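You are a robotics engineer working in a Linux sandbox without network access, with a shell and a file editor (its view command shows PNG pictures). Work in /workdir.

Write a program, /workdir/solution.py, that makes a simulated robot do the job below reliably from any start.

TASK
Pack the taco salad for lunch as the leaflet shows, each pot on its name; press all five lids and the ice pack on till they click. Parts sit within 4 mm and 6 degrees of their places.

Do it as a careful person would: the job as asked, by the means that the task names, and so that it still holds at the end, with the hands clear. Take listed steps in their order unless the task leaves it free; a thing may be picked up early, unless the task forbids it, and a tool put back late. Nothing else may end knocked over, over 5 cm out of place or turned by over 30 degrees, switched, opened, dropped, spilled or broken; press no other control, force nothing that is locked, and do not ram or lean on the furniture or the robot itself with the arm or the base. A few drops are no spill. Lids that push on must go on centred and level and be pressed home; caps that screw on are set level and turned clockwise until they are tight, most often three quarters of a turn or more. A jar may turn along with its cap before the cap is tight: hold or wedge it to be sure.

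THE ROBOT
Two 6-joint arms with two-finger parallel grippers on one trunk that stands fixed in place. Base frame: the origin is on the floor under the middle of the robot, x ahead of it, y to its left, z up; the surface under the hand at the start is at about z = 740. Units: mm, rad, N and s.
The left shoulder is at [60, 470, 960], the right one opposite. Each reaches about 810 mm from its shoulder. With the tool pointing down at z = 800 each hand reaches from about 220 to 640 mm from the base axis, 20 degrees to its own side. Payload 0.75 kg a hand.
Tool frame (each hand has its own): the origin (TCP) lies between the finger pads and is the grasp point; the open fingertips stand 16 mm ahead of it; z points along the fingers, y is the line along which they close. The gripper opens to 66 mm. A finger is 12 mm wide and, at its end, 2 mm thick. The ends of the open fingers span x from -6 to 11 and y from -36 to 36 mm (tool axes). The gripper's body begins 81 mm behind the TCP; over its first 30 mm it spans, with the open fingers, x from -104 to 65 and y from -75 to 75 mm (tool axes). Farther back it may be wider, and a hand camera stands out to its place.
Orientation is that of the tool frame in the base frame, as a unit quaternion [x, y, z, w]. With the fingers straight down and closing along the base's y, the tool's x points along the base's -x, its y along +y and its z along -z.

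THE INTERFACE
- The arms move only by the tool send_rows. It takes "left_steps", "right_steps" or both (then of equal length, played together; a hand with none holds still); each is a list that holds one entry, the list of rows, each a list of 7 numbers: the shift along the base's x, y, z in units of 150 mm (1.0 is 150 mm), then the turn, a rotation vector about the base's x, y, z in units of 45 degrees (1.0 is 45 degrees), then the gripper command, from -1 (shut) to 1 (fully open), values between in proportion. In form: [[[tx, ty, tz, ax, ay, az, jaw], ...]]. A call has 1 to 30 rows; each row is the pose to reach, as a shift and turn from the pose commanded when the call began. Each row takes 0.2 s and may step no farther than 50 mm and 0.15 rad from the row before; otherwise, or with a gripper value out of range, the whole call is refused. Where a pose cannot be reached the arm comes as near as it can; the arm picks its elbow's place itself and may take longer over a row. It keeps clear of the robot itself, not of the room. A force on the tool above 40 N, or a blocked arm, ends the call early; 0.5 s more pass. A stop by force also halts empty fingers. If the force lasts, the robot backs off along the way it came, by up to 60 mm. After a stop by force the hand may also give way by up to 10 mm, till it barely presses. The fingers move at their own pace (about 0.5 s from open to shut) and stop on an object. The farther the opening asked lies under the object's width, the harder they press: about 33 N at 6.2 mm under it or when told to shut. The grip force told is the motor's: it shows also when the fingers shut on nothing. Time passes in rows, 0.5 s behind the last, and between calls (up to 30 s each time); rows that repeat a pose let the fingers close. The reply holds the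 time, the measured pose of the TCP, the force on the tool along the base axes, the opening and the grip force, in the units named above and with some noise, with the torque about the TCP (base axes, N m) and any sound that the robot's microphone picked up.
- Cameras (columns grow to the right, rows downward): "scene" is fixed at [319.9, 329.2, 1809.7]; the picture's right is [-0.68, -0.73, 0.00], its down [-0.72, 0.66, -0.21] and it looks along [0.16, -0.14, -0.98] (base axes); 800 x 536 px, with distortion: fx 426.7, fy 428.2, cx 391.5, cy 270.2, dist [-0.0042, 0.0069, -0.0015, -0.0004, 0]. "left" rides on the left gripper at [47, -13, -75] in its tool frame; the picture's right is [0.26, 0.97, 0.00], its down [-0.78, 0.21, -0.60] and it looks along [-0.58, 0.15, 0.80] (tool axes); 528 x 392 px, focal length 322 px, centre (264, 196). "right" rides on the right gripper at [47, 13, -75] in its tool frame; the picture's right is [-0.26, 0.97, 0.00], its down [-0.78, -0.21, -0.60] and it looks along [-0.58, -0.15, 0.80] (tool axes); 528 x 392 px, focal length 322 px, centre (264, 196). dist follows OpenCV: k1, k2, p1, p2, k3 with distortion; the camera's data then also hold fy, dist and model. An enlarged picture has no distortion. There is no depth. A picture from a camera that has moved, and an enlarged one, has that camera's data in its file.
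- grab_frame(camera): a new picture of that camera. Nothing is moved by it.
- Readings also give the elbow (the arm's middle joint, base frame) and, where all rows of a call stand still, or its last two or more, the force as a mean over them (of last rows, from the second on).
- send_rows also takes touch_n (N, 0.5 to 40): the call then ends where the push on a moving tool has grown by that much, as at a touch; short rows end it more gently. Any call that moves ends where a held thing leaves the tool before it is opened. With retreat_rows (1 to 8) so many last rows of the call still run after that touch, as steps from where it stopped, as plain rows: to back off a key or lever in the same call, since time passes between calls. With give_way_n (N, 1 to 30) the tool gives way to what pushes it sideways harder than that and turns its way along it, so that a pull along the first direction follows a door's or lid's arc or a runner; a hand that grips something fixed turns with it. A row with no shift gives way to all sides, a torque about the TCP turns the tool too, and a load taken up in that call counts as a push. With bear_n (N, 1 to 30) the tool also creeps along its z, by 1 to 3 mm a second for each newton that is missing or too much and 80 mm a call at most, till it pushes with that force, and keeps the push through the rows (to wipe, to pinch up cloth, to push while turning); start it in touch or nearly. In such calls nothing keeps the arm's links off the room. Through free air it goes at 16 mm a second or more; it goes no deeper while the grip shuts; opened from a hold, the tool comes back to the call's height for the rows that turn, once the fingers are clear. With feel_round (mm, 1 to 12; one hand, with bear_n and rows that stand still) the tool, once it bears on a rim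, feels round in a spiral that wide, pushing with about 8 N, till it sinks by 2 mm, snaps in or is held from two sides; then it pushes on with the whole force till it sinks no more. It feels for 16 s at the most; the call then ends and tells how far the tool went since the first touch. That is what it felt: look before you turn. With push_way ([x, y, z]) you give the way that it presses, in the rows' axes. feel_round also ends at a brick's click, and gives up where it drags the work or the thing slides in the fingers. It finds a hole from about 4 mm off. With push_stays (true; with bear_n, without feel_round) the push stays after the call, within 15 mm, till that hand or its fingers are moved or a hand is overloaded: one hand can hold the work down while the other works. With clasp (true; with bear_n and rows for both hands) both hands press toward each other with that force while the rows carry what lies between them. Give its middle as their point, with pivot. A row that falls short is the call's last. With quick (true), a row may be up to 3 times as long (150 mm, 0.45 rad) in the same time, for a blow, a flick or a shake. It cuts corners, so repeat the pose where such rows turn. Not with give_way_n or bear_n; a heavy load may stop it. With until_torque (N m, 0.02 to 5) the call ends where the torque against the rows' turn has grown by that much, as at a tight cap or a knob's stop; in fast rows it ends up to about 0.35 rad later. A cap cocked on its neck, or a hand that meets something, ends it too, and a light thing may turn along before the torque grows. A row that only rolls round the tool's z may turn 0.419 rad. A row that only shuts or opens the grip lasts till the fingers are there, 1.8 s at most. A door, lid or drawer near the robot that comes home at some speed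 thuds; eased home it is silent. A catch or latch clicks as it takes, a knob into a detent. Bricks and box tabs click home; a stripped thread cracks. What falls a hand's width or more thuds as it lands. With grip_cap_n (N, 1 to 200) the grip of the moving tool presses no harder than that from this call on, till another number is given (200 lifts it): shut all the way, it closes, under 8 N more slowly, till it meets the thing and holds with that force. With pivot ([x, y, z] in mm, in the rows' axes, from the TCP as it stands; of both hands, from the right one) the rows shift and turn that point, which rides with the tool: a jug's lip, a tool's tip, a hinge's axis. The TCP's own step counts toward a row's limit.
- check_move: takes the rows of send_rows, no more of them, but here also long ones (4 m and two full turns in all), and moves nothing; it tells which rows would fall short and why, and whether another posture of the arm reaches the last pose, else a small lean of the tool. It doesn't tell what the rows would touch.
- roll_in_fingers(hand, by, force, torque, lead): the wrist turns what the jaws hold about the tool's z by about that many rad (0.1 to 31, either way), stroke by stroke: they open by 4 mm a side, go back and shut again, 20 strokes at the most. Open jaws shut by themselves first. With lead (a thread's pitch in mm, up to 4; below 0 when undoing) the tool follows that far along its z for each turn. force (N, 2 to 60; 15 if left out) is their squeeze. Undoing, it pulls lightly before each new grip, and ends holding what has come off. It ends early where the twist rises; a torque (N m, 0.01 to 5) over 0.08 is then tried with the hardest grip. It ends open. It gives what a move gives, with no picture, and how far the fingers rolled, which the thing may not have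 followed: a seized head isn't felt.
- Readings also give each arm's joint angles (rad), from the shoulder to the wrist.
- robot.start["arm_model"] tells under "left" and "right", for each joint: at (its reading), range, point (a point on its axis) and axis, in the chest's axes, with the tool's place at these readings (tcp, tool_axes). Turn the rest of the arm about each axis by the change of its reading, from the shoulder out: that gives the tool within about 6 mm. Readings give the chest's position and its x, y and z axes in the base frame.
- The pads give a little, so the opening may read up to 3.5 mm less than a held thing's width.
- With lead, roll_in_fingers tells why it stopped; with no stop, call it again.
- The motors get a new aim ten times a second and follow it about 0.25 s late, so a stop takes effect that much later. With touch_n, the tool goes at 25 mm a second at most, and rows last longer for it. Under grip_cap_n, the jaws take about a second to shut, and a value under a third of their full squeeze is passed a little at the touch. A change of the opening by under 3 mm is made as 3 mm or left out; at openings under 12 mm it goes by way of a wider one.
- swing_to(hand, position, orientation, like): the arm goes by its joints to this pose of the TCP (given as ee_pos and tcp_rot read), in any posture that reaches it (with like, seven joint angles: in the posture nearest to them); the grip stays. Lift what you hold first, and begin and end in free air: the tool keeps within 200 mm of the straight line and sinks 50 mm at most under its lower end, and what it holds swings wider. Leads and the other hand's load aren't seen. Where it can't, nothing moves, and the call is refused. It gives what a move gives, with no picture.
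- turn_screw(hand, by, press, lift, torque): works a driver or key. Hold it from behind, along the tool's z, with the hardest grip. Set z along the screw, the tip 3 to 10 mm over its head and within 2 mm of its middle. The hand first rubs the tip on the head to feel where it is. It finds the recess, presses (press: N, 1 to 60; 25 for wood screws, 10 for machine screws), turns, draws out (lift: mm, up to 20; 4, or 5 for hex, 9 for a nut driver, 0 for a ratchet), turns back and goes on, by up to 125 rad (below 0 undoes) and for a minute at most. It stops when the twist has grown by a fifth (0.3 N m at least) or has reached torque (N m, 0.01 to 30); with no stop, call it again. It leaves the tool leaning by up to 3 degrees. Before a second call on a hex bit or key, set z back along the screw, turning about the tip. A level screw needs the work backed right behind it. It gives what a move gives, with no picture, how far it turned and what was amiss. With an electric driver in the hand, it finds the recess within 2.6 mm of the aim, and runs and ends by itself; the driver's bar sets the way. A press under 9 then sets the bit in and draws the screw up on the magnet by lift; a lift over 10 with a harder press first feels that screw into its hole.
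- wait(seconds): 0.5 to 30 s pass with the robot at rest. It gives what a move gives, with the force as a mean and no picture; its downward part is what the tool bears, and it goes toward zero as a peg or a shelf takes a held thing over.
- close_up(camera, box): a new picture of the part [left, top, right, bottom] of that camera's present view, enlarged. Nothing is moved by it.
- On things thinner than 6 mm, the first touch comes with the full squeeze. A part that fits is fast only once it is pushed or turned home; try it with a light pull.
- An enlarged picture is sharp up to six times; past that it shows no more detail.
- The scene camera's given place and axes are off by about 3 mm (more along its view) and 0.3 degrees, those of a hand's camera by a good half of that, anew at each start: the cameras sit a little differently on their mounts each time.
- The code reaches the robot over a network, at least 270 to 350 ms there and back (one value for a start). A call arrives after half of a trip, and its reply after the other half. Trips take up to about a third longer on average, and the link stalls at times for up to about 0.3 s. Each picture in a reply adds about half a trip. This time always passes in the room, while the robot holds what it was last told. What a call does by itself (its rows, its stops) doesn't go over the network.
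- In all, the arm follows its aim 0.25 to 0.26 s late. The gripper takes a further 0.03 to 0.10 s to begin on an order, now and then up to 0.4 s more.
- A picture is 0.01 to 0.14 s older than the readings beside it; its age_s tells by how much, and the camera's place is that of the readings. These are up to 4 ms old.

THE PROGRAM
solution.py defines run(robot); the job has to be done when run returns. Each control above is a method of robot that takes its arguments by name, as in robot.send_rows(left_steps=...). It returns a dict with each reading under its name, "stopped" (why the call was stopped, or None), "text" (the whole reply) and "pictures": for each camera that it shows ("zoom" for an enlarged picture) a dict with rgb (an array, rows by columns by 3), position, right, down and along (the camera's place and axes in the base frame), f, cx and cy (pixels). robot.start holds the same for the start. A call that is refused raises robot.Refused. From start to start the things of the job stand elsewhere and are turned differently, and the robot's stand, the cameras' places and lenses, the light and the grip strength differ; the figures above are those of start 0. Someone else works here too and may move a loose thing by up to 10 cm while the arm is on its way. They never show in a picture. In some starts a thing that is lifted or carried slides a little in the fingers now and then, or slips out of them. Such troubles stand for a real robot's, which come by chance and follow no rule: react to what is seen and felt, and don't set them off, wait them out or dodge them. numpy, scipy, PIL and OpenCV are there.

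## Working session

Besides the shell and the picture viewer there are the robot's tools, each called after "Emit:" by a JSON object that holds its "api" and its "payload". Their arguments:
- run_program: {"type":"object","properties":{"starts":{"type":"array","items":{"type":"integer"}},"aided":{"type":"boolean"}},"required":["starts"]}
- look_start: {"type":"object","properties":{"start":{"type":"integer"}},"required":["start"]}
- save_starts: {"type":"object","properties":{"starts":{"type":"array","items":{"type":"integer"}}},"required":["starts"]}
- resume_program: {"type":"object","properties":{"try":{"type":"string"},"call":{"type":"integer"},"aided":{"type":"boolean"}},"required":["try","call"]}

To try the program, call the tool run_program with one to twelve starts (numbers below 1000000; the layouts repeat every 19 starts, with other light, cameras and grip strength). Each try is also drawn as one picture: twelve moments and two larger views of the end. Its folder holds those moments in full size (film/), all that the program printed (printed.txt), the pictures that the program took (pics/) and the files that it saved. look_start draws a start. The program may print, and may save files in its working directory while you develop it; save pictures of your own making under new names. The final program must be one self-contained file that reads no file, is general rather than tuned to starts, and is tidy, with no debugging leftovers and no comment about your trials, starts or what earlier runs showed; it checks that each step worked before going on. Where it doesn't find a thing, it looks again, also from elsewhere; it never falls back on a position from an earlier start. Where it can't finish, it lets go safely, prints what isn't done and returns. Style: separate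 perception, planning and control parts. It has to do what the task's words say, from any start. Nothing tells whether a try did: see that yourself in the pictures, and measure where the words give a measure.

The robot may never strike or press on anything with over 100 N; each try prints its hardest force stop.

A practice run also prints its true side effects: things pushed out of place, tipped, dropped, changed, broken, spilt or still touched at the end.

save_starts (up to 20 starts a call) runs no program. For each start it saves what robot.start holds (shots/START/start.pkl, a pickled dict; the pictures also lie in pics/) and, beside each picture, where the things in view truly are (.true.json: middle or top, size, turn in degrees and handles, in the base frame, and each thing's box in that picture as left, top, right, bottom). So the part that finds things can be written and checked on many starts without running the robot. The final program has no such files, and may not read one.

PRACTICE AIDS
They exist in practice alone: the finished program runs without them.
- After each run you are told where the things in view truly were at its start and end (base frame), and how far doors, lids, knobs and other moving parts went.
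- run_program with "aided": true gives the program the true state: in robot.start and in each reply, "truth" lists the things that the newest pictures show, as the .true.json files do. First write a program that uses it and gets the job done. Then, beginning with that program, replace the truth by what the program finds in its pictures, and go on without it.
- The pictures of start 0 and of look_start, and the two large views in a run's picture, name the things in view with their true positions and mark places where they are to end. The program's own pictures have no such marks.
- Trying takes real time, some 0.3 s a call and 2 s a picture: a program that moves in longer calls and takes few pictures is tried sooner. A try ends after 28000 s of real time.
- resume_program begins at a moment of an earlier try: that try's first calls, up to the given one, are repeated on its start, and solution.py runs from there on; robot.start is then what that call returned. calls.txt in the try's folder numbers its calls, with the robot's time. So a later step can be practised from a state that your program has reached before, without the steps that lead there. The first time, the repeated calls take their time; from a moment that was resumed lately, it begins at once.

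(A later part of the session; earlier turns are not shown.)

Emit:
{"api": "run_program", "payload": {"starts": [153,154,155,156,157,158,159,160,161,162,163,164]}}

```text
start 153: the program ran to its end; ended at 1673 s after 764 calls; force stops 0; side effects: none; picture: runs/033_start153/film.png
truly, at the start (base frame, mm): salad tub middle [641.0, 150.0, 785.0], turned 12.0 degrees; pot holder middle [664.0, 370.0, 759.0], turned -98.0 degrees; mince pot middle [420.0, 350.0, 768.0], turned -90.0 degrees; bean pot middle [402.0, 428.0, 768.0], turned 76.0 degrees; tomato pot middle [498.0, 420.0, 768.0], turned -111.0 degrees; cheese pot middle [499.0, 313.0, 768.0], turned -177.0 degrees; travel fork middle [443.0, -59.0, 752.0], turned 90.0 degrees; pot lid middle [505.0, -21.0, 753.0], turned -89.0 degrees; pot lid middle [506.0, -93.0, 753.0], turned -89.0 degrees; pot lid middle [507.0, -165.0, 753.0], turned -89.0 degrees; pot lid middle [507.0, -237.0, 753.0], turned -89.0 degrees; tub lid middle [675.0, -105.0, 751.0], turned -87.0 degrees; ice pack middle [405.0, -193.0, 758.0], turned 146.0 degrees; prep board middle [461.0, -130.0, 743.0], turned -89.0 degrees; prep board middle [460.0, 400.0, 743.0], turned -90.0 degrees
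truly, at the end (base frame, mm): salad tub middle [521.0, 173.0, 785.0], turned 13.0 degrees; tub lid middle [521.0, 173.0, 833.0], turned 13.0 degrees; ice pack middle [521.0, 173.0, 845.0], turned 13.0 degrees; prep board middle [460.0, 400.0, 743.0], turned -90.0 degrees
The lunch is packed.

start 154: the program ran to its end; ended at 1387 s after 653 calls; force stops 0; side effects: none; picture: runs/033_start154/film.png
truly, at the start (base frame, mm): salad tub middle [503.0, 49.0, 785.0], turned -98.0 degrees; pot holder middle [566.0, 305.0, 759.0], turned -90.0 degrees; mince pot middle [310.0, 224.0, 768.0], turned 28.0 degrees; bean pot middle [307.0, 347.0, 768.0], turned -149.0 degrees; tomato pot middle [430.0, 301.0, 768.0], turned -163.0 degrees; cheese pot middle [408.0, 227.0, 768.0], turned 159.0 degrees; travel fork middle [285.0, -90.0, 752.0], turned 106.0 degrees; pot lid middle [385.0, -126.0, 753.0], turned -85.0 degrees; pot lid middle [392.0, -198.0, 753.0], turned -85.0 degrees; pot lid middle [399.0, -269.0, 753.0], turned -85.0 degrees; pot lid middle [406.0, -341.0, 753.0], turned -85.0 degrees; tub lid middle [594.0, -303.0, 751.0], turned -77.0 degrees; ice pack middle [319.0, -321.0, 758.0], turned -85.0 degrees; prep board middle [351.0, -238.0, 743.0], turned -85.0 degrees; prep board middle [360.0, 300.0, 743.0], turned -90.0 degrees; lunch leaflet middle [774.0, 62.0, 873.0], turned -94.0 degrees
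truly, at the end (base frame, mm): salad tub middle [364.0, 42.0, 785.0], turned -74.0 degrees; pot holder middle [366.0, 42.0, 793.0], turned -74.0 degrees; mince pot middle [391.0, 107.0, 798.0], turned 124.0 degrees; bean pot middle [421.0, 1.0, 798.0], turned -135.0 degrees; tomato pot middle [311.0, 84.0, 798.0], turned -86.0 degrees; cheese pot middle [341.0, -23.0, 798.0], turned 69.0 degrees; travel fork middle [366.0, 43.0, 809.0], turned -74.0 degrees; pot lid middle [391.0, 107.0, 816.0], turned -103.0 degrees; pot lid middle [311.0, 84.0, 816.0], turned -84.0 degrees; pot lid middle [421.0, 1.0, 816.0], turned -113.0 degrees; pot lid middle [341.0, -23.0, 816.0], turned -111.0 degrees; tub lid middle [364.0, 42.0, 833.0], turned -74.0 degrees; ice pack middle [364.0, 42.0, 845.0], turned -73.0 degrees; prep board middle [360.0, 300.0, 743.0], turned -90.0 degrees; prep board middle [351.0, -238.0, 743.0], turned -85.0 degrees
The lunch is packed.

start 155: the program ran to its end; ended at 1945 s after 875 calls; force stops 0; side effects: none; picture: runs/033_start155/film.png
truly, at the start (base frame, mm): salad tub middle [568.0, 89.0, 785.0], turned -172.0 degrees; pot holder middle [650.0, 345.0, 759.0], turned -90.0 degrees; mince pot middle [376.0, 285.0, 767.0], turned 84.0 degrees; bean pot middle [394.0, 380.0, 768.0], turned -48.0 degrees; tomato pot middle [507.0, 401.0, 768.0], turned -92.0 degrees; cheese pot middle [526.0, 325.0, 768.0], turned -117.0 degrees; travel fork middle [412.0, -119.0, 752.0], turned -87.0 degrees; pot lid middle [474.0, -67.0, 753.0], turned -77.0 degrees; pot lid middle [499.0, -144.0, 753.0], turned -87.0 degrees; pot lid middle [503.0, -216.0, 753.0], turned -87.0 degrees; pot lid middle [507.0, -288.0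, 753.0], turned -87.0 degrees; tub lid middle [706.0, -169.0, 751.0], turned 7.0 degrees; ice pack middle [420.0, -265.0, 758.0], turned -87.0 degrees; prep board middle [456.0, -183.0, 743.0], turned -87.0 degrees; prep board middle [465.0, 353.0, 743.0], turned -92.0 degrees
truly, at the end (base frame, mm): salad tub middle [526.0, 139.0, 785.0], turned -173.0 degrees; pot holder middle [525.0, 138.0, 793.0], turned -173.0 degrees; bean pot middle [475.0, 90.0, 798.0], turned -142.0 degrees; cheese pot middle [466.0, 173.0, 798.0], turned 144.0 degrees; pot lid middle [466.0, 173.0, 816.0], turned 168.0 degrees; tub lid middle [526.0, 139.0, 833.0], turned 7.0 degrees; ice pack middle [526.0, 139.0, 845.0], turned 7.0 degrees; prep board middle [465.0, 353.0, 743.0], turned -92.0 degrees
Trouble: the pot lid is not seen where it should be
The lunch is packed.

start 156: the program ran to its end; ended at 1305 s after 612 calls; force stops 0; side effects: none; picture: runs/033_start156/film.png
truly, at the start (base frame, mm): salad tub middle [478.0, 60.0, 785.0], turned -88.0 degrees; pot holder middle [561.0, 335.0, 759.0], turned 70.0 degrees; mince pot middle [307.0, 193.0, 768.0], turned 93.0 degrees; bean pot middle [291.0, 339.0, 768.0], turned 154.0 degrees; tomato pot middle [369.0, 328.0, 768.0], turned -118.0 degrees; cheese pot middle [391.0, 225.0, 768.0], turned 94.0 degrees; travel fork middle [304.0, -152.0, 752.0], turned 120.0 degrees; pot lid middle [394.0, -93.0, 753.0], turned 90.0 degrees; pot lid middle [399.0, -175.0, 753.0], turned -179.0 degrees; pot lid middle [411.0, -263.0, 753.0], turned -93.0 degrees; pot lid middle [407.0, -335.0, 753.0], turned -93.0 degrees; tub lid middle [565.0, -195.0, 751.0], turned -90.0 degrees; ice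 pack middle [324.0, -302.0, 758.0], turned -93.0 degrees; prep board middle [368.0, -225.0, 743.0], turned -93.0 degrees; prep board middle [360.0, 300.0, 743.0], turned -90.0 degrees
truly, at the end (base frame, mm): salad tub middle [329.0, 49.0, 785.0], turned -87.0 degrees; pot holder middle [330.0, 49.0, 793.0], turned -87.0 degrees; mince pot middle [370.0, 106.0, 798.0], turned -160.0 degrees; bean pot middle [374.0, -4.0, 798.0], turned -176.0 degrees; tomato pot middle [286.0, 102.0, 798.0], turned -55.0 degrees; cheese pot middle [291.0, -8.0, 798.0], turned 9.0 degrees; travel fork middle [330.0, 48.0, 810.0], turned -88.0 degrees; pot lid middle [370.0, 106.0, 816.0], turned 61.0 degrees; pot lid middle [286.0, 102.0, 816.0], turned 170.0 degrees; pot lid middle [374.0, -4.0, 816.0], turned -150.0 degrees; pot lid middle [291.0, -8.0, 816.0], turned -136.0 degrees; tub lid middle [329.0, 49.0, 833.0], turned -87.0 degrees; ice pack middle [329.0, 49.0, 845.0], turned -87.0 degrees; prep board middle [360.0, 300.0, 743.0], turned -90.0 degrees; prep board middle [368.0, -225.0, 743.0], turned -93.0 degrees
The lunch is packed.

start 157: the program ran to its end; ended at 1340 s after 673 calls; force stops 0; side effects: none; picture: runs/033_start157/film.png
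truly, at the start (base frame, mm): salad tub middle [544.0, 46.0, 785.0], turned -93.0 degrees; pot holder middle [624.0, 306.0, 759.0], turned -90.0 degrees; mince pot middle [362.0, 212.0, 768.0], turned 155.0 degrees; bean pot middle [359.0, 314.0, 768.0], turned -83.0 degrees; tomato pot middle [436.0, 331.0, 768.0], turned -55.0 degrees; cheese pot middle [441.0, 203.0, 768.0], turned 128.0 degrees; travel fork middle [373.0, -164.0, 752.0], turned -90.0 degrees; pot lid middle [458.0, -122.0, 753.0], turned -90.0 degrees; pot lid middle [458.0, -194.0, 753.0], turned -90.0 degrees; pot lid middle [458.0, -266.0, 753.0], turned -90.0 degrees; pot lid middle [481.0, -344.0, 753.0], turned -38.0 degrees; tub lid middle [615.0, -195.0, 751.0], turned -90.0 degrees; ice pack middle [350.0, -299.0, 758.0], turned 11.0 degrees; prep board middle [413.0, -230.0, 743.0], turned -90.0 degrees; prep board middle [424.0, 298.0, 743.0], turned -83.0 degrees
truly, at the end (base frame, mm): salad tub middle [379.0, 37.0, 785.0], turned -92.0 degrees; pot holder middle [380.0, 37.0, 793.0], turned -92.0 degrees; mince pot middle [424.0, 90.0, 798.0], turned -131.0 degrees; bean pot middle [419.0, -19.0, 798.0], turned -61.0 degrees; tomato pot middle [341.0, 93.0, 798.0], turned -6.0 degrees; cheese pot middle [336.0, -16.0, 798.0], turned 49.0 degrees; travel fork middle [381.0, 38.0, 809.0], turned -93.0 degrees; pot lid middle [341.0, 93.0, 816.0], turned -119.0 degrees; pot lid middle [424.0, 90.0, 816.0], turned -106.0 degrees; pot lid middle [336.0, -16.0, 816.0], turned 11.0 degrees; pot lid middle [419.0, -19.0, 816.0], turned -99.0 degrees; tub lid middle [379.0, 37.0, 833.0], turned -92.0 degrees; ice pack middle [379.0, 37.0, 845.0], turned 88.0 degrees; prep board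 middle [424.0, 298.0, 743.0], turned -83.0 degrees; prep board middle [413.0, -230.0, 743.0], turned -90.0 degrees
Trouble: the left arm stopped: stopped in row 5 (left hand): the held thing left the tool; the commanded pose is now the measured one
The tomato pot has slipped out of the fingers.
The lunch is packed.

start 158: the program ran to its end; ended at 1346 s after 629 calls; force stops 0; side effects: none; picture: runs/033_start158/film.png
truly, at the start (base frame, mm): salad tub middle [532.0, 50.0, 785.0], turned 101.0 degrees; pot holder middle [588.0, 296.0, 759.0], turned -88.0 degrees; mince pot middle [319.0, 271.0, 766.0], turned -4.0 degrees; bean pot middle [345.0, 358.0, 768.0], turned -30.0 degrees; tomato pot middle [376.0, 198.0, 768.0], turned -117.0 degrees; cheese pot middle [453.0, 226.0, 768.0], turned 56.0 degrees; travel fork middle [346.0, -124.0, 752.0], turned -71.0 degrees; pot lid middle [452.0, -121.0, 753.0], turned -88.0 degrees; pot lid middle [454.0, -193.0, 753.0], turned -88.0 degrees; pot lid middle [465.0, -261.0, 753.0], turned -92.0 degrees; pot lid middle [459.0, -337.0, 753.0], turned -88.0 degrees; tub lid middle [608.0, -207.0, 751.0], turned -90.0 degrees; ice pack middle [336.0, -316.0, 758.0], turned -65.0 degrees; prep board middle [410.0, 300.0, 743.0], turned -90.0 degrees; prep board middle [410.0, -230.0, 743.0], turned -88.0 degrees
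truly, at the end (base frame, mm): salad tub middle [394.0, 46.0, 785.0], turned 78.0 degrees; pot holder middle [394.0, 45.0, 793.0], turned -102.0 degrees; mince pot middle [445.0, 91.0, 798.0], turned 16.0 degrees; bean pot middle [423.0, -17.0, 798.0], turned -59.0 degrees; tomato pot middle [364.0, 107.0, 798.0], turned -28.0 degrees; pot lid middle [364.0, 107.0, 816.0], turned -61.0 degrees; pot lid middle [445.0, 91.0, 816.0], turned -53.0 degrees; tub lid middle [394.0, 46.0, 833.0], turned -102.0 degrees; ice pack middle [394.0, 46.0, 845.0], turned -102.0 degrees; prep board middle [410.0, 300.0, 743.0], turned -90.0 degrees; prep board middle [410.0, -230.0, 743.0], turned -88.0 degrees
Trouble: the pot lid is not seen where it should be
The lunch is packed.

start 159: the program ran to its end; ended at 1364 s after 658 calls; force stops 0; side effects: none; picture: runs/033_start159/film.png
truly, at the start (base frame, mm): salad tub middle [494.0, -9.0, 785.0], turned -90.0 degrees; pot holder middle [577.0, 316.0, 759.0], turned -18.0 degrees; mince pot middle [334.0, 168.0, 768.0], turned -76.0 degrees; bean pot middle [304.0, 279.0, 768.0], turned -92.0 degrees; tomato pot middle [384.0, 277.0, 768.0], turned -92.0 degrees; cheese pot middle [407.0, 198.0, 768.0], turned 6.0 degrees; travel fork middle [319.0, -222.0, 752.0], turned -91.0 degrees; pot lid middle [400.0, -155.0, 753.0], turned -179.0 degrees; pot lid middle [403.0, -254.0, 753.0], turned -91.0 degrees; pot lid middle [403.0, -364.0, 753.0], turned 81.0 degrees; pot lid middle [511.0, -394.0, 746.0], turned 169.0 degrees; tub lid middle [556.0, -244.0, 751.0], turned -90.0 degrees; ice pack middle [306.0, -387.0, 758.0], turned -59.0 degrees; prep board middle [358.0, -289.0,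 743.0], turned -91.0 degrees; prep board middle [342.0, 228.0, 743.0], turned -92.0 degrees
truly, at the end (base frame, mm): salad tub middle [451.0, -16.0, 785.0], turned -95.0 degrees; pot holder middle [451.0, -18.0, 793.0], turned -95.0 degrees; mince pot middle [498.0, 34.0, 798.0], turned -22.0 degrees; bean pot middle [487.0, -75.0, 798.0], turned -134.0 degrees; tomato pot middle [415.0, 41.0, 798.0], turned -35.0 degrees; cheese pot middle [404.0, -69.0, 798.0], turned -3.0 degrees; travel fork middle [451.0, -17.0, 809.0], turned -96.0 degrees; pot lid middle [415.0, 41.0, 816.0], turned 151.0 degrees; pot lid middle [498.0, 34.0, 816.0], turned -53.0 degrees; pot lid middle [404.0, -69.0, 816.0], turned 101.0 degrees; pot lid middle [487.0, -75.0, 816.0], turned 123.0 degrees; tub lid middle [451.0, -16.0, 833.0], turned -95.0 degrees; ice pack middle [451.0, -16.0, 845.0], turned 85.0 degrees; prep board middle [358.0, -289.0, 743.0], turned -91.0 degrees; prep board middle [342.0, 228.0, 743.0], turned -92.0 degrees
Trouble: the tub is not seen where it should be
Trouble: the tub is not seen where it should be
The lunch is packed.

start 160: the program ran to its end; ended at 1318 s after 629 calls; force stops 0; side effects: none; picture: runs/033_start160/film.png
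truly, at the start (base frame, mm): salad tub middle [574.0, 69.0, 785.0], turned 173.0 degrees; pot holder middle [606.0, 300.0, 759.0], turned -90.0 degrees; mince pot middle [370.0, 250.0, 768.0], turned -90.0 degrees; bean pot middle [381.0, 313.0, 768.0], turned -80.0 degrees; tomato pot middle [458.0, 312.0, 768.0], turned -141.0 degrees; cheese pot middle [478.0, 200.0, 768.0], turned -2.0 degrees; travel fork middle [368.0, -116.0, 752.0], turned 94.0 degrees; pot lid middle [446.0, -110.0, 753.0], turned -88.0 degrees; pot lid middle [449.0, -182.0, 753.0], turned -88.0 degrees; pot lid middle [452.0, -254.0, 753.0], turned -88.0 degrees; pot lid middle [455.0, -326.0, 753.0], turned -88.0 degrees; tub lid middle [619.0, -164.0, 751.0], turned -92.0 degrees; ice pack middle [369.0, -301.0, 758.0], turned -88.0 degrees; prep board middle [405.0, -220.0, 743.0], turned -88.0 degrees; prep board middle [410.0, 300.0, 743.0], turned -90.0 degrees
truly, at the end (base frame, mm): salad tub middle [402.0, 58.0, 785.0], turned -175.0 degrees; pot holder middle [402.0, 58.0, 793.0], turned 5.0 degrees; bean pot middle [452.0, 104.0, 798.0], turned 0.0 degrees; tomato pot middle [351.0, 12.0, 798.0], turned 122.0 degrees; cheese pot middle [459.0, 20.0, 798.0], turned 4.0 degrees; pot lid middle [452.0, 104.0, 816.0], turned -56.0 degrees; tub lid middle [402.0, 58.0, 833.0], turned -175.0 degrees; ice pack middle [402.0, 58.0, 845.0], turned -175.0 degrees; prep board middle [410.0, 300.0, 743.0], turned -90.0 degrees; prep board middle [405.0, -219.0, 743.0], turned -88.0 degrees
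The lunch is packed.

start 161: the program ran to its end; ended at 1158 s after 515 calls; force stops 0; side effects: none; picture: runs/033_start161/film.png
truly, at the start (base frame, mm): salad tub middle [537.0, 193.0, 785.0], turned 172.0 degrees; pot holder middle [570.0, 410.0, 759.0], turned -99.0 degrees; mince pot middle [302.0, 424.0, 768.0], turned -129.0 degrees; bean pot middle [320.0, 500.0, 768.0], turned -90.0 degrees; tomato pot middle [408.0, 498.0, 768.0], turned 86.0 degrees; cheese pot middle [390.0, 367.0, 768.0], turned 85.0 degrees; travel fork middle [281.0, 8.0, 752.0], turned 65.0 degrees; pot lid middle [401.0, 43.0, 753.0], turned -90.0 degrees; pot lid middle [401.0, -29.0, 753.0], turned -90.0 degrees; pot lid middle [402.0, -101.0, 753.0], turned -90.0 degrees; pot lid middle [402.0, -173.0, 753.0], turned -90.0 degrees; tub lid middle [560.0, -153.0, 751.0], turned -80.0 degrees; ice pack middle [317.0, -146.0, 758.0], turned -90.0 degrees; prep board middle [356.0, -66.0, 743.0], turned -90.0 degrees; prep board middle [360.0, 450.0, 743.0], turned -90.0 degrees
truly, at the end (base frame, mm): salad tub middle [354.0, 188.0, 785.0], turned -176.0 degrees; pot holder middle [356.0, 187.0, 793.0], turned -176.0 degrees; mince pot middle [414.0, 149.0, 798.0], turned -172.0 degrees; bean pot middle [305.0, 141.0, 798.0], turned 151.0 degrees; tomato pot middle [406.0, 232.0, 798.0], turned 144.0 degrees; cheese pot middle [299.0, 224.0, 798.0], turned -16.0 degrees; travel fork middle [281.0, 8.0, 752.0], turned 65.0 degrees; pot lid middle [371.0, 46.0, 753.0], turned -91.0 degrees; pot lid middle [401.0, -29.0, 753.0], turned -90.0 degrees; pot lid middle [402.0, -101.0, 753.0], turned -90.0 degrees; pot lid middle [402.0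, -173.0, 753.0], turned -90.0 degrees; tub lid middle [560.0, -153.0, 751.0], turned -80.0 degrees; ice pack middle [317.0, -146.0, 758.0], turned -90.0 degrees; prep board middle [360.0, 450.0, 743.0], turned -90.0 degrees
Trouble: the tub is not seen where it should be
Trouble: the holder is not seen where it should be
Trouble: the tub is not seen where it should be
Trouble: the pot lid is not seen where it should be
Trouble: the pot lid is not seen where it should be
Trouble: the pot lid is not seen where it should be
Trouble: the pot lid is not seen where it should be
Trouble: the pot lid is not seen where it should be
Trouble: the pot lid is not seen where it should be
Trouble: the pot lid is not seen where it should be
Trouble: the pot lid is not seen where it should be
Trouble: the pot lid is not seen where it should be
Trouble: the pot lid is not seen where it should be
Trouble: the pot lid is not seen where it should be
Trouble: the pot lid is not seen where it should be
Trouble: the pot lid is not seen where it should be
Trouble: the pot lid is not seen where it should be
Trouble: the pot lid is not seen where it should be
Trouble: the pot lid is not seen where it should be
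Trouble: the pot lid is not seen where it should be
Trouble: the pot lid is not seen where it should be
Not packed: tub lid, pot lid, pot lid, pot lid, pot lid, ice pack, fork

start 162: the program ran to its end; ended at 1260 s after 605 calls; force stops 0; side effects: none; picture: runs/033_start162/film.png
truly, at the start (base frame, mm): salad tub middle [543.0, 34.0, 785.0], turned -4.0 degrees; pot holder middle [558.0, 294.0, 759.0], turned -96.0 degrees; mince pot middle [313.0, 241.0, 768.0], turned -95.0 degrees; bean pot middle [322.0, 340.0, 768.0], turned -95.0 degrees; tomato pot middle [394.0, 326.0, 768.0], turned -141.0 degrees; cheese pot middle [410.0, 249.0, 768.0], turned 90.0 degrees; travel fork middle [299.0, -121.0, 752.0], turned 97.0 degrees; pot lid middle [415.0, -117.0, 753.0], turned -90.0 degrees; pot lid middle [415.0, -189.0, 753.0], turned -90.0 degrees; pot lid middle [415.0, -261.0, 753.0], turned -90.0 degrees; pot lid middle [415.0, -333.0, 753.0], turned -90.0 degrees; tub lid middle [565.0, -180.0, 751.0], turned -94.0 degrees; ice pack middle [330.0, -305.0, 758.0], turned -90.0 degrees; prep board middle [370.0, -225.0, 743.0], turned -90.0 degrees; prep board middle [357.0, 287.0, 743.0], turned -95.0 degrees
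truly, at the end (base frame, mm): salad tub middle [354.0, 41.0, 785.0], turned -4.0 degrees; pot holder middle [356.0, 41.0, 793.0], turned -4.0 degrees; mince pot middle [304.0, 87.0, 798.0], turned -171.0 degrees; bean pot middle [413.0, 78.0, 798.0], turned 3.0 degrees; tomato pot middle [298.0, 2.0, 798.0], turned 123.0 degrees; cheese pot middle [408.0, -5.0, 798.0], turned 56.0 degrees; travel fork middle [354.0, 42.0, 809.0], turned -4.0 degrees; pot lid middle [304.0, 87.0, 816.0], turned -19.0 degrees; pot lid middle [413.0, 78.0, 816.0], turned -50.0 degrees; pot lid middle [298.0, 2.0, 816.0], turned -64.0 degrees; pot lid middle [408.0, -5.0, 816.0], turned -49.0 degrees; tub lid middle [354.0, 41.0, 833.0], turned 176.0 degrees; ice pack middle [354.0, 41.0, 845.0], turned 176.0 degrees; prep board middle [357.0, 287.0, 743.0], turned -95.0 degrees; prep board middle [370.0, -225.0, 743.0], turned -90.0 degrees
The lunch is packed.

start 163: the program ran to its end; ended at 1279 s after 625 calls; force stops 0; side effects: none; picture: runs/033_start163/film.png
truly, at the start (base frame, mm): salad tub middle [554.0, 5.0, 785.0], turned -25.0 degrees; pot holder middle [600.0, 245.0, 759.0], turned -90.0 degrees; mince pot middle [346.0, 307.0, 768.0], turned -54.0 degrees; bean pot middle [381.0, 141.0, 768.0], turned -1.0 degrees; tomato pot middle [483.0, 267.0, 768.0], turned -72.0 degrees; cheese pot middle [462.0, 179.0, 768.0], turned -66.0 degrees; travel fork middle [354.0, -212.0, 752.0], turned -88.0 degrees; pot lid middle [437.0, -167.0, 753.0], turned -88.0 degrees; pot lid middle [440.0, -239.0, 753.0], turned -88.0 degrees; pot lid middle [442.0, -310.0, 753.0], turned -88.0 degrees; pot lid middle [445.0, -382.0, 753.0],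 turned -88.0 degrees; tub lid middle [695.0, -337.0, 751.0], turned 16.0 degrees; ice pack middle [359.0, -357.0, 758.0], turned -88.0 degrees; prep board middle [396.0, -276.0, 743.0], turned -88.0 degrees; prep board middle [410.0, 250.0, 743.0], turned -90.0 degrees
truly, at the end (base frame, mm): salad tub middle [397.0, -3.0, 785.0], turned -1.0 degrees; pot holder middle [397.0, -4.0, 793.0], turned -1.0 degrees; bean pot middle [452.0, 38.0, 798.0], turned 1.0 degrees; tomato pot middle [342.0, -45.0, 798.0], turned -160.0 degrees; cheese pot middle [451.0, -46.0, 798.0], turned -120.0 degrees; pot lid middle [342.0, 40.0, 816.0], turned -1.0 degrees; pot lid middle [452.0, 38.0, 816.0], turned -101.0 degrees; tub lid middle [397.0, -3.0, 833.0], turned -1.0 degrees; ice pack middle [397.0, -3.0, 845.0], turned 178.0 degrees; prep board middle [396.0, -276.0, 743.0], turned -88.0 degrees; prep board middle [410.0, 250.0, 743.0], turned -90.0 degrees
Trouble: the ice pack is not seen where it should be
The lunch is packed.

start 164: the program ran to its end; ended at 1547 s after 727 calls; force stops 0; side effects: none; picture: runs/033_start164/film.png
truly, at the start (base frame, mm): salad tub middle [577.0, 45.0, 785.0], turned -14.0 degrees; pot holder middle [614.0, 266.0, 759.0], turned -85.0 degrees; mince pot middle [341.0, 268.0, 768.0], turned 47.0 degrees; bean pot middle [370.0, 350.0, 768.0], turned -90.0 degrees; tomato pot middle [484.0, 352.0, 768.0], turned 3.0 degrees; cheese pot middle [454.0, 213.0, 768.0], turned 160.0 degrees; travel fork middle [342.0, -92.0, 752.0], turned 80.0 degrees; pot lid middle [458.0, -122.0, 753.0], turned -90.0 degrees; pot lid middle [458.0, -194.0, 753.0], turned -90.0 degrees; pot lid middle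 [458.0, -266.0, 753.0], turned -90.0 degrees; pot lid middle [481.0, -344.0, 753.0], turned -48.0 degrees; tub lid middle [632.0, -301.0, 751.0], turned 82.0 degrees; ice pack middle [372.0, -348.0, 758.0], turned -73.0 degrees; prep board middle [413.0, -230.0, 743.0], turned -90.0 degrees; prep board middle [410.0, 300.0, 743.0], turned -90.0 degrees
truly, at the end (base frame, mm): salad tub middle [480.0, 29.0, 785.0], turned 10.0 degrees; pot holder middle [481.0, 28.0, 793.0], turned -170.0 degrees; mince pot middle [543.0, -4.0, 798.0], turned 76.0 degrees; bean pot middle [435.0, -23.0, 798.0], turned 145.0 degrees; tomato pot middle [527.0, 78.0, 798.0], turned -30.0 degrees; travel fork middle [481.0, 28.0, 809.0], turned -170.0 degrees; pot lid middle [527.0, 78.0, 816.0], turned -113.0 degrees; pot lid middle [420.0, 60.0, 816.0], turned -62.0 degrees; pot lid middle [543.0, -4.0, 816.0], turned -127.0 degrees; pot lid middle [435.0, -23.0, 816.0], turned 53.0 degrees; tub lid middle [480.0, 29.0, 833.0], turned 10.0 degrees; ice pack middle [480.0, 29.0, 845.0], turned -170.0 degrees; prep board middle [410.0, 300.0, 743.0], turned -90.0 degrees; prep board middle [411.0, -229.0, 743.0], turned -89.0 degrees
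The lunch is packed.
```

View /workdir/runs/033_start161/film.png

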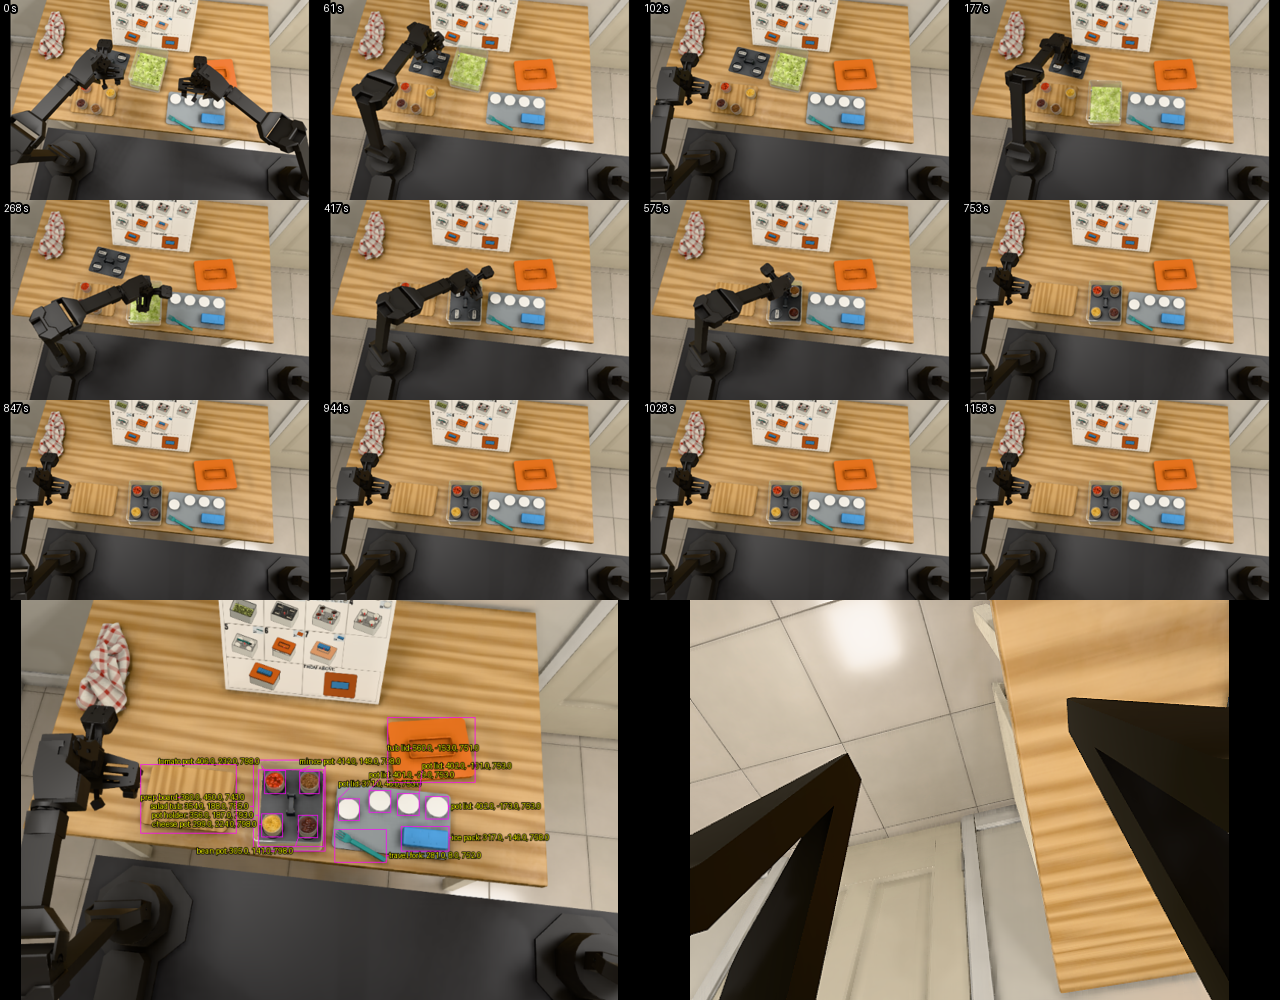

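```bash
cd /workdir
ls runs/033_start161 | head; ls runs/033_start161/pics | wc -l; cut -c1-110 runs/033_start161/calls.txt | sed -n '300,380p'
```

```text
calls.txt
film
film.png
pics
printed.txt
solution.py
376
300 640.0 s send_rows
301 641.8 s send_rows
302 643.6 s send_rows
303 645.4 s send_rows
304 647.4 s send_rows
305 649.2 s send_rows
306 650.8 s send_rows
307 651.1 s grab_frame
308 652.9 s send_rows
309 655.1 s send_rows
310 657.3 s send_rows
311 659.1 s send_rows
312 660.9 s send_rows
313 666.3 s send_rows
314 666.6 s grab_frame
315 672.0 s send_rows
316 675.8 s send_rows
317 676.1 s grab_frame
318 680.4 s send_rows
319 684.2 s send_rows
320 685.2 s swing_to
321 685.5 s grab_frame
322 686.0 s close_up
323 686.4 s close_up
324 686.9 s close_up
325 687.3 s close_up
326 694.2 s send_rows
327 697.8 s send_rows
328 698.1 s grab_frame
329 705.1 s send_rows
330 710.3 s send_rows
331 710.6 s grab_frame
332 715.6 s send_rows
333 720.0 s send_rows
334 721.0 s swing_to
335 721.3 s grab_frame
336 721.8 s close_up
337 722.2 s close_up
338 722.6 s close_up
339 723.1 s close_up
340 730.4 s send_rows
341 734.0 s send_rows
342 734.3 s grab_frame
343 736.8 s send_rows
344 739.6 s send_rows
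345 739.9 s grab_frame
346 742.3 s send_rows
347 744.5 s send_rows
348 748.4 s send_rows
349 752.0 s send_rows
350 753.0 s swing_to
351 753.3 s grab_frame
352 753.7 s close_up
353 754.1 s close_up
354 754.6 s close_up
355 755.0 s close_up
356 762.7 s send_rows
357 766.3 s send_rows
358 766.6 s grab_frame
359 770.5 s send_rows
360 774.1 s send_rows
361 775.1 s swing_to
362 775.4 s grab_frame
363 775.9 s close_up
364 776.3 s close_up
365 776.7 s close_up
366 777.2 s close_up
367 784.9 s send_rows
368 788.5 s send_rows
369 788.8 s grab_frame
370 792.9 s send_rows
371 796.4 s send_rows
372 797.5 s swing_to
373 797.7 s grab_frame
374 798.2 s close_up
375 798.6 s close_up
376 799.0 s close_up
377 799.5 s close_up
378 807.0 s send_rows
379 810.6 s send_rows
380 810.9 s grab_frame
```

```bash
cd /workdir && cat src/70_job.py
```

```text
# =====================================================================================================
# The job
# =====================================================================================================

MOST_STEPS, MOST_TROUBLES, MOST_PRESSES = 130, 20, 2
LOOKOUTS = [(320, 330), (320, -280), (320, 90), (320, -60), (450, 420), (450, -380), (450, 200), (450, -150)]


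class Job:
    """Works step by step. Each step is chosen from the state of things, so that one which fails is repeated."""

    def __init__(self, robot):
        self.robot = robot
        self.arms = [Arm(robot, side) for side in ('left', 'right')]
        self.world = World([arm.hand for arm in self.arms])
        self.hands = Hands(self.arms, self.world)
        self.seats = [plan_holder_seat(self.world)]
        self.unmounted, self.uncalibrated = list(self.arms), list(self.arms)
        self.names = self.bounds = self.source = self.tub_place = None
        self.troubles = 0
        self.started, self.muddled = False, True

    @property
    def clicks(self):
        return sum(arm.clicks for arm in self.arms)

    def next_step(self):
        world = self.world
        if not self.started:
            return self.start
        if self.muddled:
            return self.take_stock
        if self.uncalibrated:
            return self.calibrate
        if world.tub_lid.base is None and not world.covered(world.tub) and (self.tub_place is None or apart(self.tub_place, world.tub.pose) > 20):
            return self.draw_tub_near
        for seat in self.seats:
            if seat.part.base is not seat.base:
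                return partial(self.carry, seat)
            if not seat.part.checked:
                return partial(self.inspect, seat)
            if seat.presses:
                return partial(self.press, seat)
        if len(self.seats) == 1:
            return lambda: self.seats.extend(plan_filling(world, self.names))
        return None

    def work(self):
        for _ in range(MOST_STEPS):
            step = self.next_step()
            if step is None:
                return
            try:
                step()
            except Exception as trouble:
                print(f'Trouble: {trouble}')
                self.troubles, self.muddled = self.troubles + 1, True
                if self.troubles > MOST_TROUBLES:
                    return

    def finish(self):
        """Lay down whatever is still held, move the arms clear, and say what is not done."""
        for arm in self.arms:
            for action in (self.unload, self.hands.let_go, self.hands.withdraw):
                try:
                    action(arm)
                except Exception as trouble:
                    print(f'Trouble: {trouble}')
        done = [seat.part for seat in self.seats if seat.part.checked and not seat.presses] + [self.world.tub, *self.world.boards]
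        undone = [part.name for part in self.world.everything if part not in done]
        print('Not packed: ' + ', '.join(undone) if undone else 'The lunch is packed.')

    def start(self):
        for arm in self.arms:
            self.check_mount(arm)
            arm.park()
        self.started = True

    # ---- taking stock

    def check_mount(self, arm):
        mount = find_mount(arm) if arm in self.unmounted else None
        if mount is not None:
            arm.mount = mount
            self.unmounted.remove(arm)

    def take_stock(self):
        """Lay down what is held, get the hands clear, and find all loose things."""
        for arm in self.arms:
            self.unload(arm)
        for arm in self.arms:
            self.hands.let_go(arm)
            self.hands.withdraw(arm)
        self.survey()
        self.muddled = False

    def unload(self, arm):
        if arm.load is not None and not arm.holding:
            print(f'The {arm.load.name} has slipped out of the fingers.')
            self.world.lose(arm.load)
            arm.load = None
        if arm.load is not None:
            self.hands.lay_down(arm, plan_rest(arm, self.source, self.world.parts, self.bounds))

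    def view_from(self, lookout):
        arm = self.arms[int(lookout[1] < 0)]
        self.hands.fly(arm, arm.within_reach(pose_of([*lookout, TABLE + 280], hand_rotation(0, -12 * DEG))))
        return self.world.scan_by_hand(arm)

    def views(self):
        """Views of the table: in turn from the scene camera, which the arms hide other parts from each time,
        and from a hand at one lookout after another. The lookouts shift with each trouble."""
        for lookout in LOOKOUTS + 40 * np.sin(np.array([1.3, 2.1]) * self.troubles):
            yield self.world.scan_by_scene_camera(self.robot)
            yield self.view_from(lookout)

    def survey(self):
        world = self.world
        missing, front = [part for part in world.everything if part.base is None], None
        for count, view in enumerate(self.views()):
            missing, front = world.find_all(view, missing), front or front_edge(view)
            sought = [part for part in missing if part not in world.boards or (part.local is None and count < 7)]
            if not sought:
                break
        world.lenient = bool(sought)
        unknown = [part.name for part in missing if part.local is None and part not in world.boards]
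        if unknown:
            raise Trouble(f'not found: {", ".join(unknown)}')
        for pot in world.pots.values():
            if toppled(pot.pose):       # which way up it lies shows best from straight above
                world.find(self.view_from(pot.pose[:2, 3] - [50, 0]), pot, world.others(pot))
        if self.bounds is None:
            self.bounds = known_table(world.parts, front)

    def calibrate(self):
        """Look at a large flat part from several sides to learn how a hand truly stands; read the holder's labels."""
        world, arm = self.world, self.uncalibrated[-1]
        part = sorted([world.holder, world.tub_lid], key=lambda part: -part.pose[1, 3])[self.arms.index(arm)]
        bearing = np.arctan2(*(part.pose[:3, 3] - arm.chain.shoulder)[1::-1])
        readings, views = [], 0
        for swivel, lean in np.array([(0, 0), (55, 0), (-55, 0), (0, 20), (25, -12), (-25, -12)]) * DEG:
            hand = pose_of(part.pose[:3, 3], hand_rotation(bearing + swivel, lean)) @ pose_of([70, 0, -170])
            self.hands.fly(arm, self.hands.aloft(arm, hand))
            self.check_mount(arm)
            picture = world.photograph(arm)
            if world.measure(picture, part) and world.measure(picture, part):
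                views += 1
                readings += [label_scores(picture, part)] if part is world.holder else []
            if views >= 4:
                break
        else:
            raise Trouble(f'the {arm.side} camera does not see the {part.name} well')
        if readings:
            self.names = read_names(readings)
        self.uncalibrated.remove(arm)

    # ---- packing

    def draw_tub_near(self):
        """Pinch the tub's wall and slide it to where the arms can work in it."""
        world, hands, tub, arm = self.world, self.hands, self.world.tub, self.arms[0]
        planned = tub.pose
        place = plan_tub_place(self.arms, tub, world.others(tub), self.bounds)
        planner = CarryPlanner(tub, world.others(tub))
        planner.grips = [grip for grip in planner.grips if clearance(tub.pose @ grip.hand, grip.handle.opening, world.parts) > 2]
        plan = place is not None and planner.plan([arm], tub.pose, place)
        if not plan:
            self.tub_place = tub.pose
            return
        rotation = (tub.pose @ plan.grip.hand)[:3, :3]
        hands.go_to_vantage(arm, pose_of(tub.pose[:3, 3] + Z * Tub.height, rotation), tub)
        hands.look(arm, tub)
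        if apart(tub.pose, planned) < 15:
            with arm.working_at(tub.pose @ plan.grip.hand):
                hands.grasp(arm, tub, plan.grip)
                hands.slide(arm, tub, place)
            hands.go_to_vantage(arm, pose_of(tub.pose[:3, 3] + Z * Tub.height, arm.pose[:3, :3]), tub)
            hands.look(arm, tub)
            self.tub_place = place

    def carry(self, seat):
        """Take the part to its seat, or do the next carry that this calls for."""
        plan, final = plan_carry(self.arms, seat, self.world.others(seat.part), self.bounds)
        if plan is None:
            self.tub_place = None
            raise Trouble(f'there is no way to carry the {seat.part.name}')
        hands, arm, part = self.hands, plan.arm, plan.part
        source, target = part.pose, seat.pose
        if final and part.shape.large and not self.world.covered(seat.base):
            hand = raised(seat.pose @ plan.grip.turned(plan.turn).hand, seat.entry + 10)
            hands.go_to_vantage(arm, hand, seat.landmark)
            hands.look(arm, seat.landmark)
            hands.descend(arm, raised(hand, 20))
            hands.look(arm, seat.landmark)
        with arm.working_at(source @ plan.grip.hand):
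            hands.go_to_vantage(arm, part.pose @ plan.grip.hand, part)
            hands.look(arm, part)
            if max(apart(part.pose, source), apart(seat.pose, target)) > 15 or angle_between(part.pose[:3, 2], source[:3, 2]) > 5 * DEG:
                return
            hands.grasp(arm, part, plan.grip)
        self.source = part.pose
        hands.lift(arm, part)
        seat.presses, seat.clicks = MOST_PRESSES if seat.rest else 0, self.clicks
        with arm.working_at(plan.target @ plan.grip.turned(plan.turn).hand):
            if final:
                hands.insert(arm, seat, plan.turn)
            else:
                hands.lay_down(arm, plan.target @ spin(plan.turn))

    def inspect(self, seat):
        """See whether the part sits well; one that does not counts as loose again."""
        world, part = self.world, seat.part
        arm = min(self.arms, key=lambda arm: (arm.parked, np.linalg.norm(arm.chain.shoulder - part.pose[:3, 3])))
        heading = np.arctan2(*(part.pose[:3, 3] - arm.chain.shoulder)[1::-1])
        top = carry(part.pose, Z * part.shape.height)
        self.hands.go_to_vantage(arm, pose_of(top, hand_rotation(heading, 0)), part if part.shape.large else seat.landmark)
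        picture = world.photograph(arm)
        if world.measure(picture, seat.landmark) is False and not part.shape.large:
            raise Trouble(f'the {seat.landmark.name} is not seen where it should be')
        seen = world.measure(picture, part)
        sideways, height, turned = seat.misfit
        if seen and sideways < seat.tolerance and -seat.slack - seat.rest < height < seat.slack and turned < 5 * DEG:
            self.accept(seat)
        else:
            world.put(part, part.pose, doubt_about(part.shape, 2, 2, 2))
            if not seen:
                raise Trouble(f'the {part.name} is not seen in its seat')

    def accept(self, seat):
        self.world.put(seat.part, seat.ideal, doubt_about(seat.part.shape, min(seat.play, 0.7), 0.4, 0.2), seat.base)
        seat.part.checked = True

    def press(self, seat):
        """Press the part home, unless it has clicked by now. One that will not click is taken off and set on anew."""
        if self.clicks == seat.clicks:
            self.hands.press(seat)
        if self.clicks > seat.clicks:
            seat.presses = 0
            self.accept(seat)
        else:
            print(f'The {seat.part.name} has not clicked.')
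            seat.presses -= 1
            self.world.put(seat.part, seat.part.pose, doubt_about(seat.part.shape, 1, 1, 1), seat.base if seat.presses else None)


def run(robot):
    job = Job(robot)
    job.work()
    job.finish()
```

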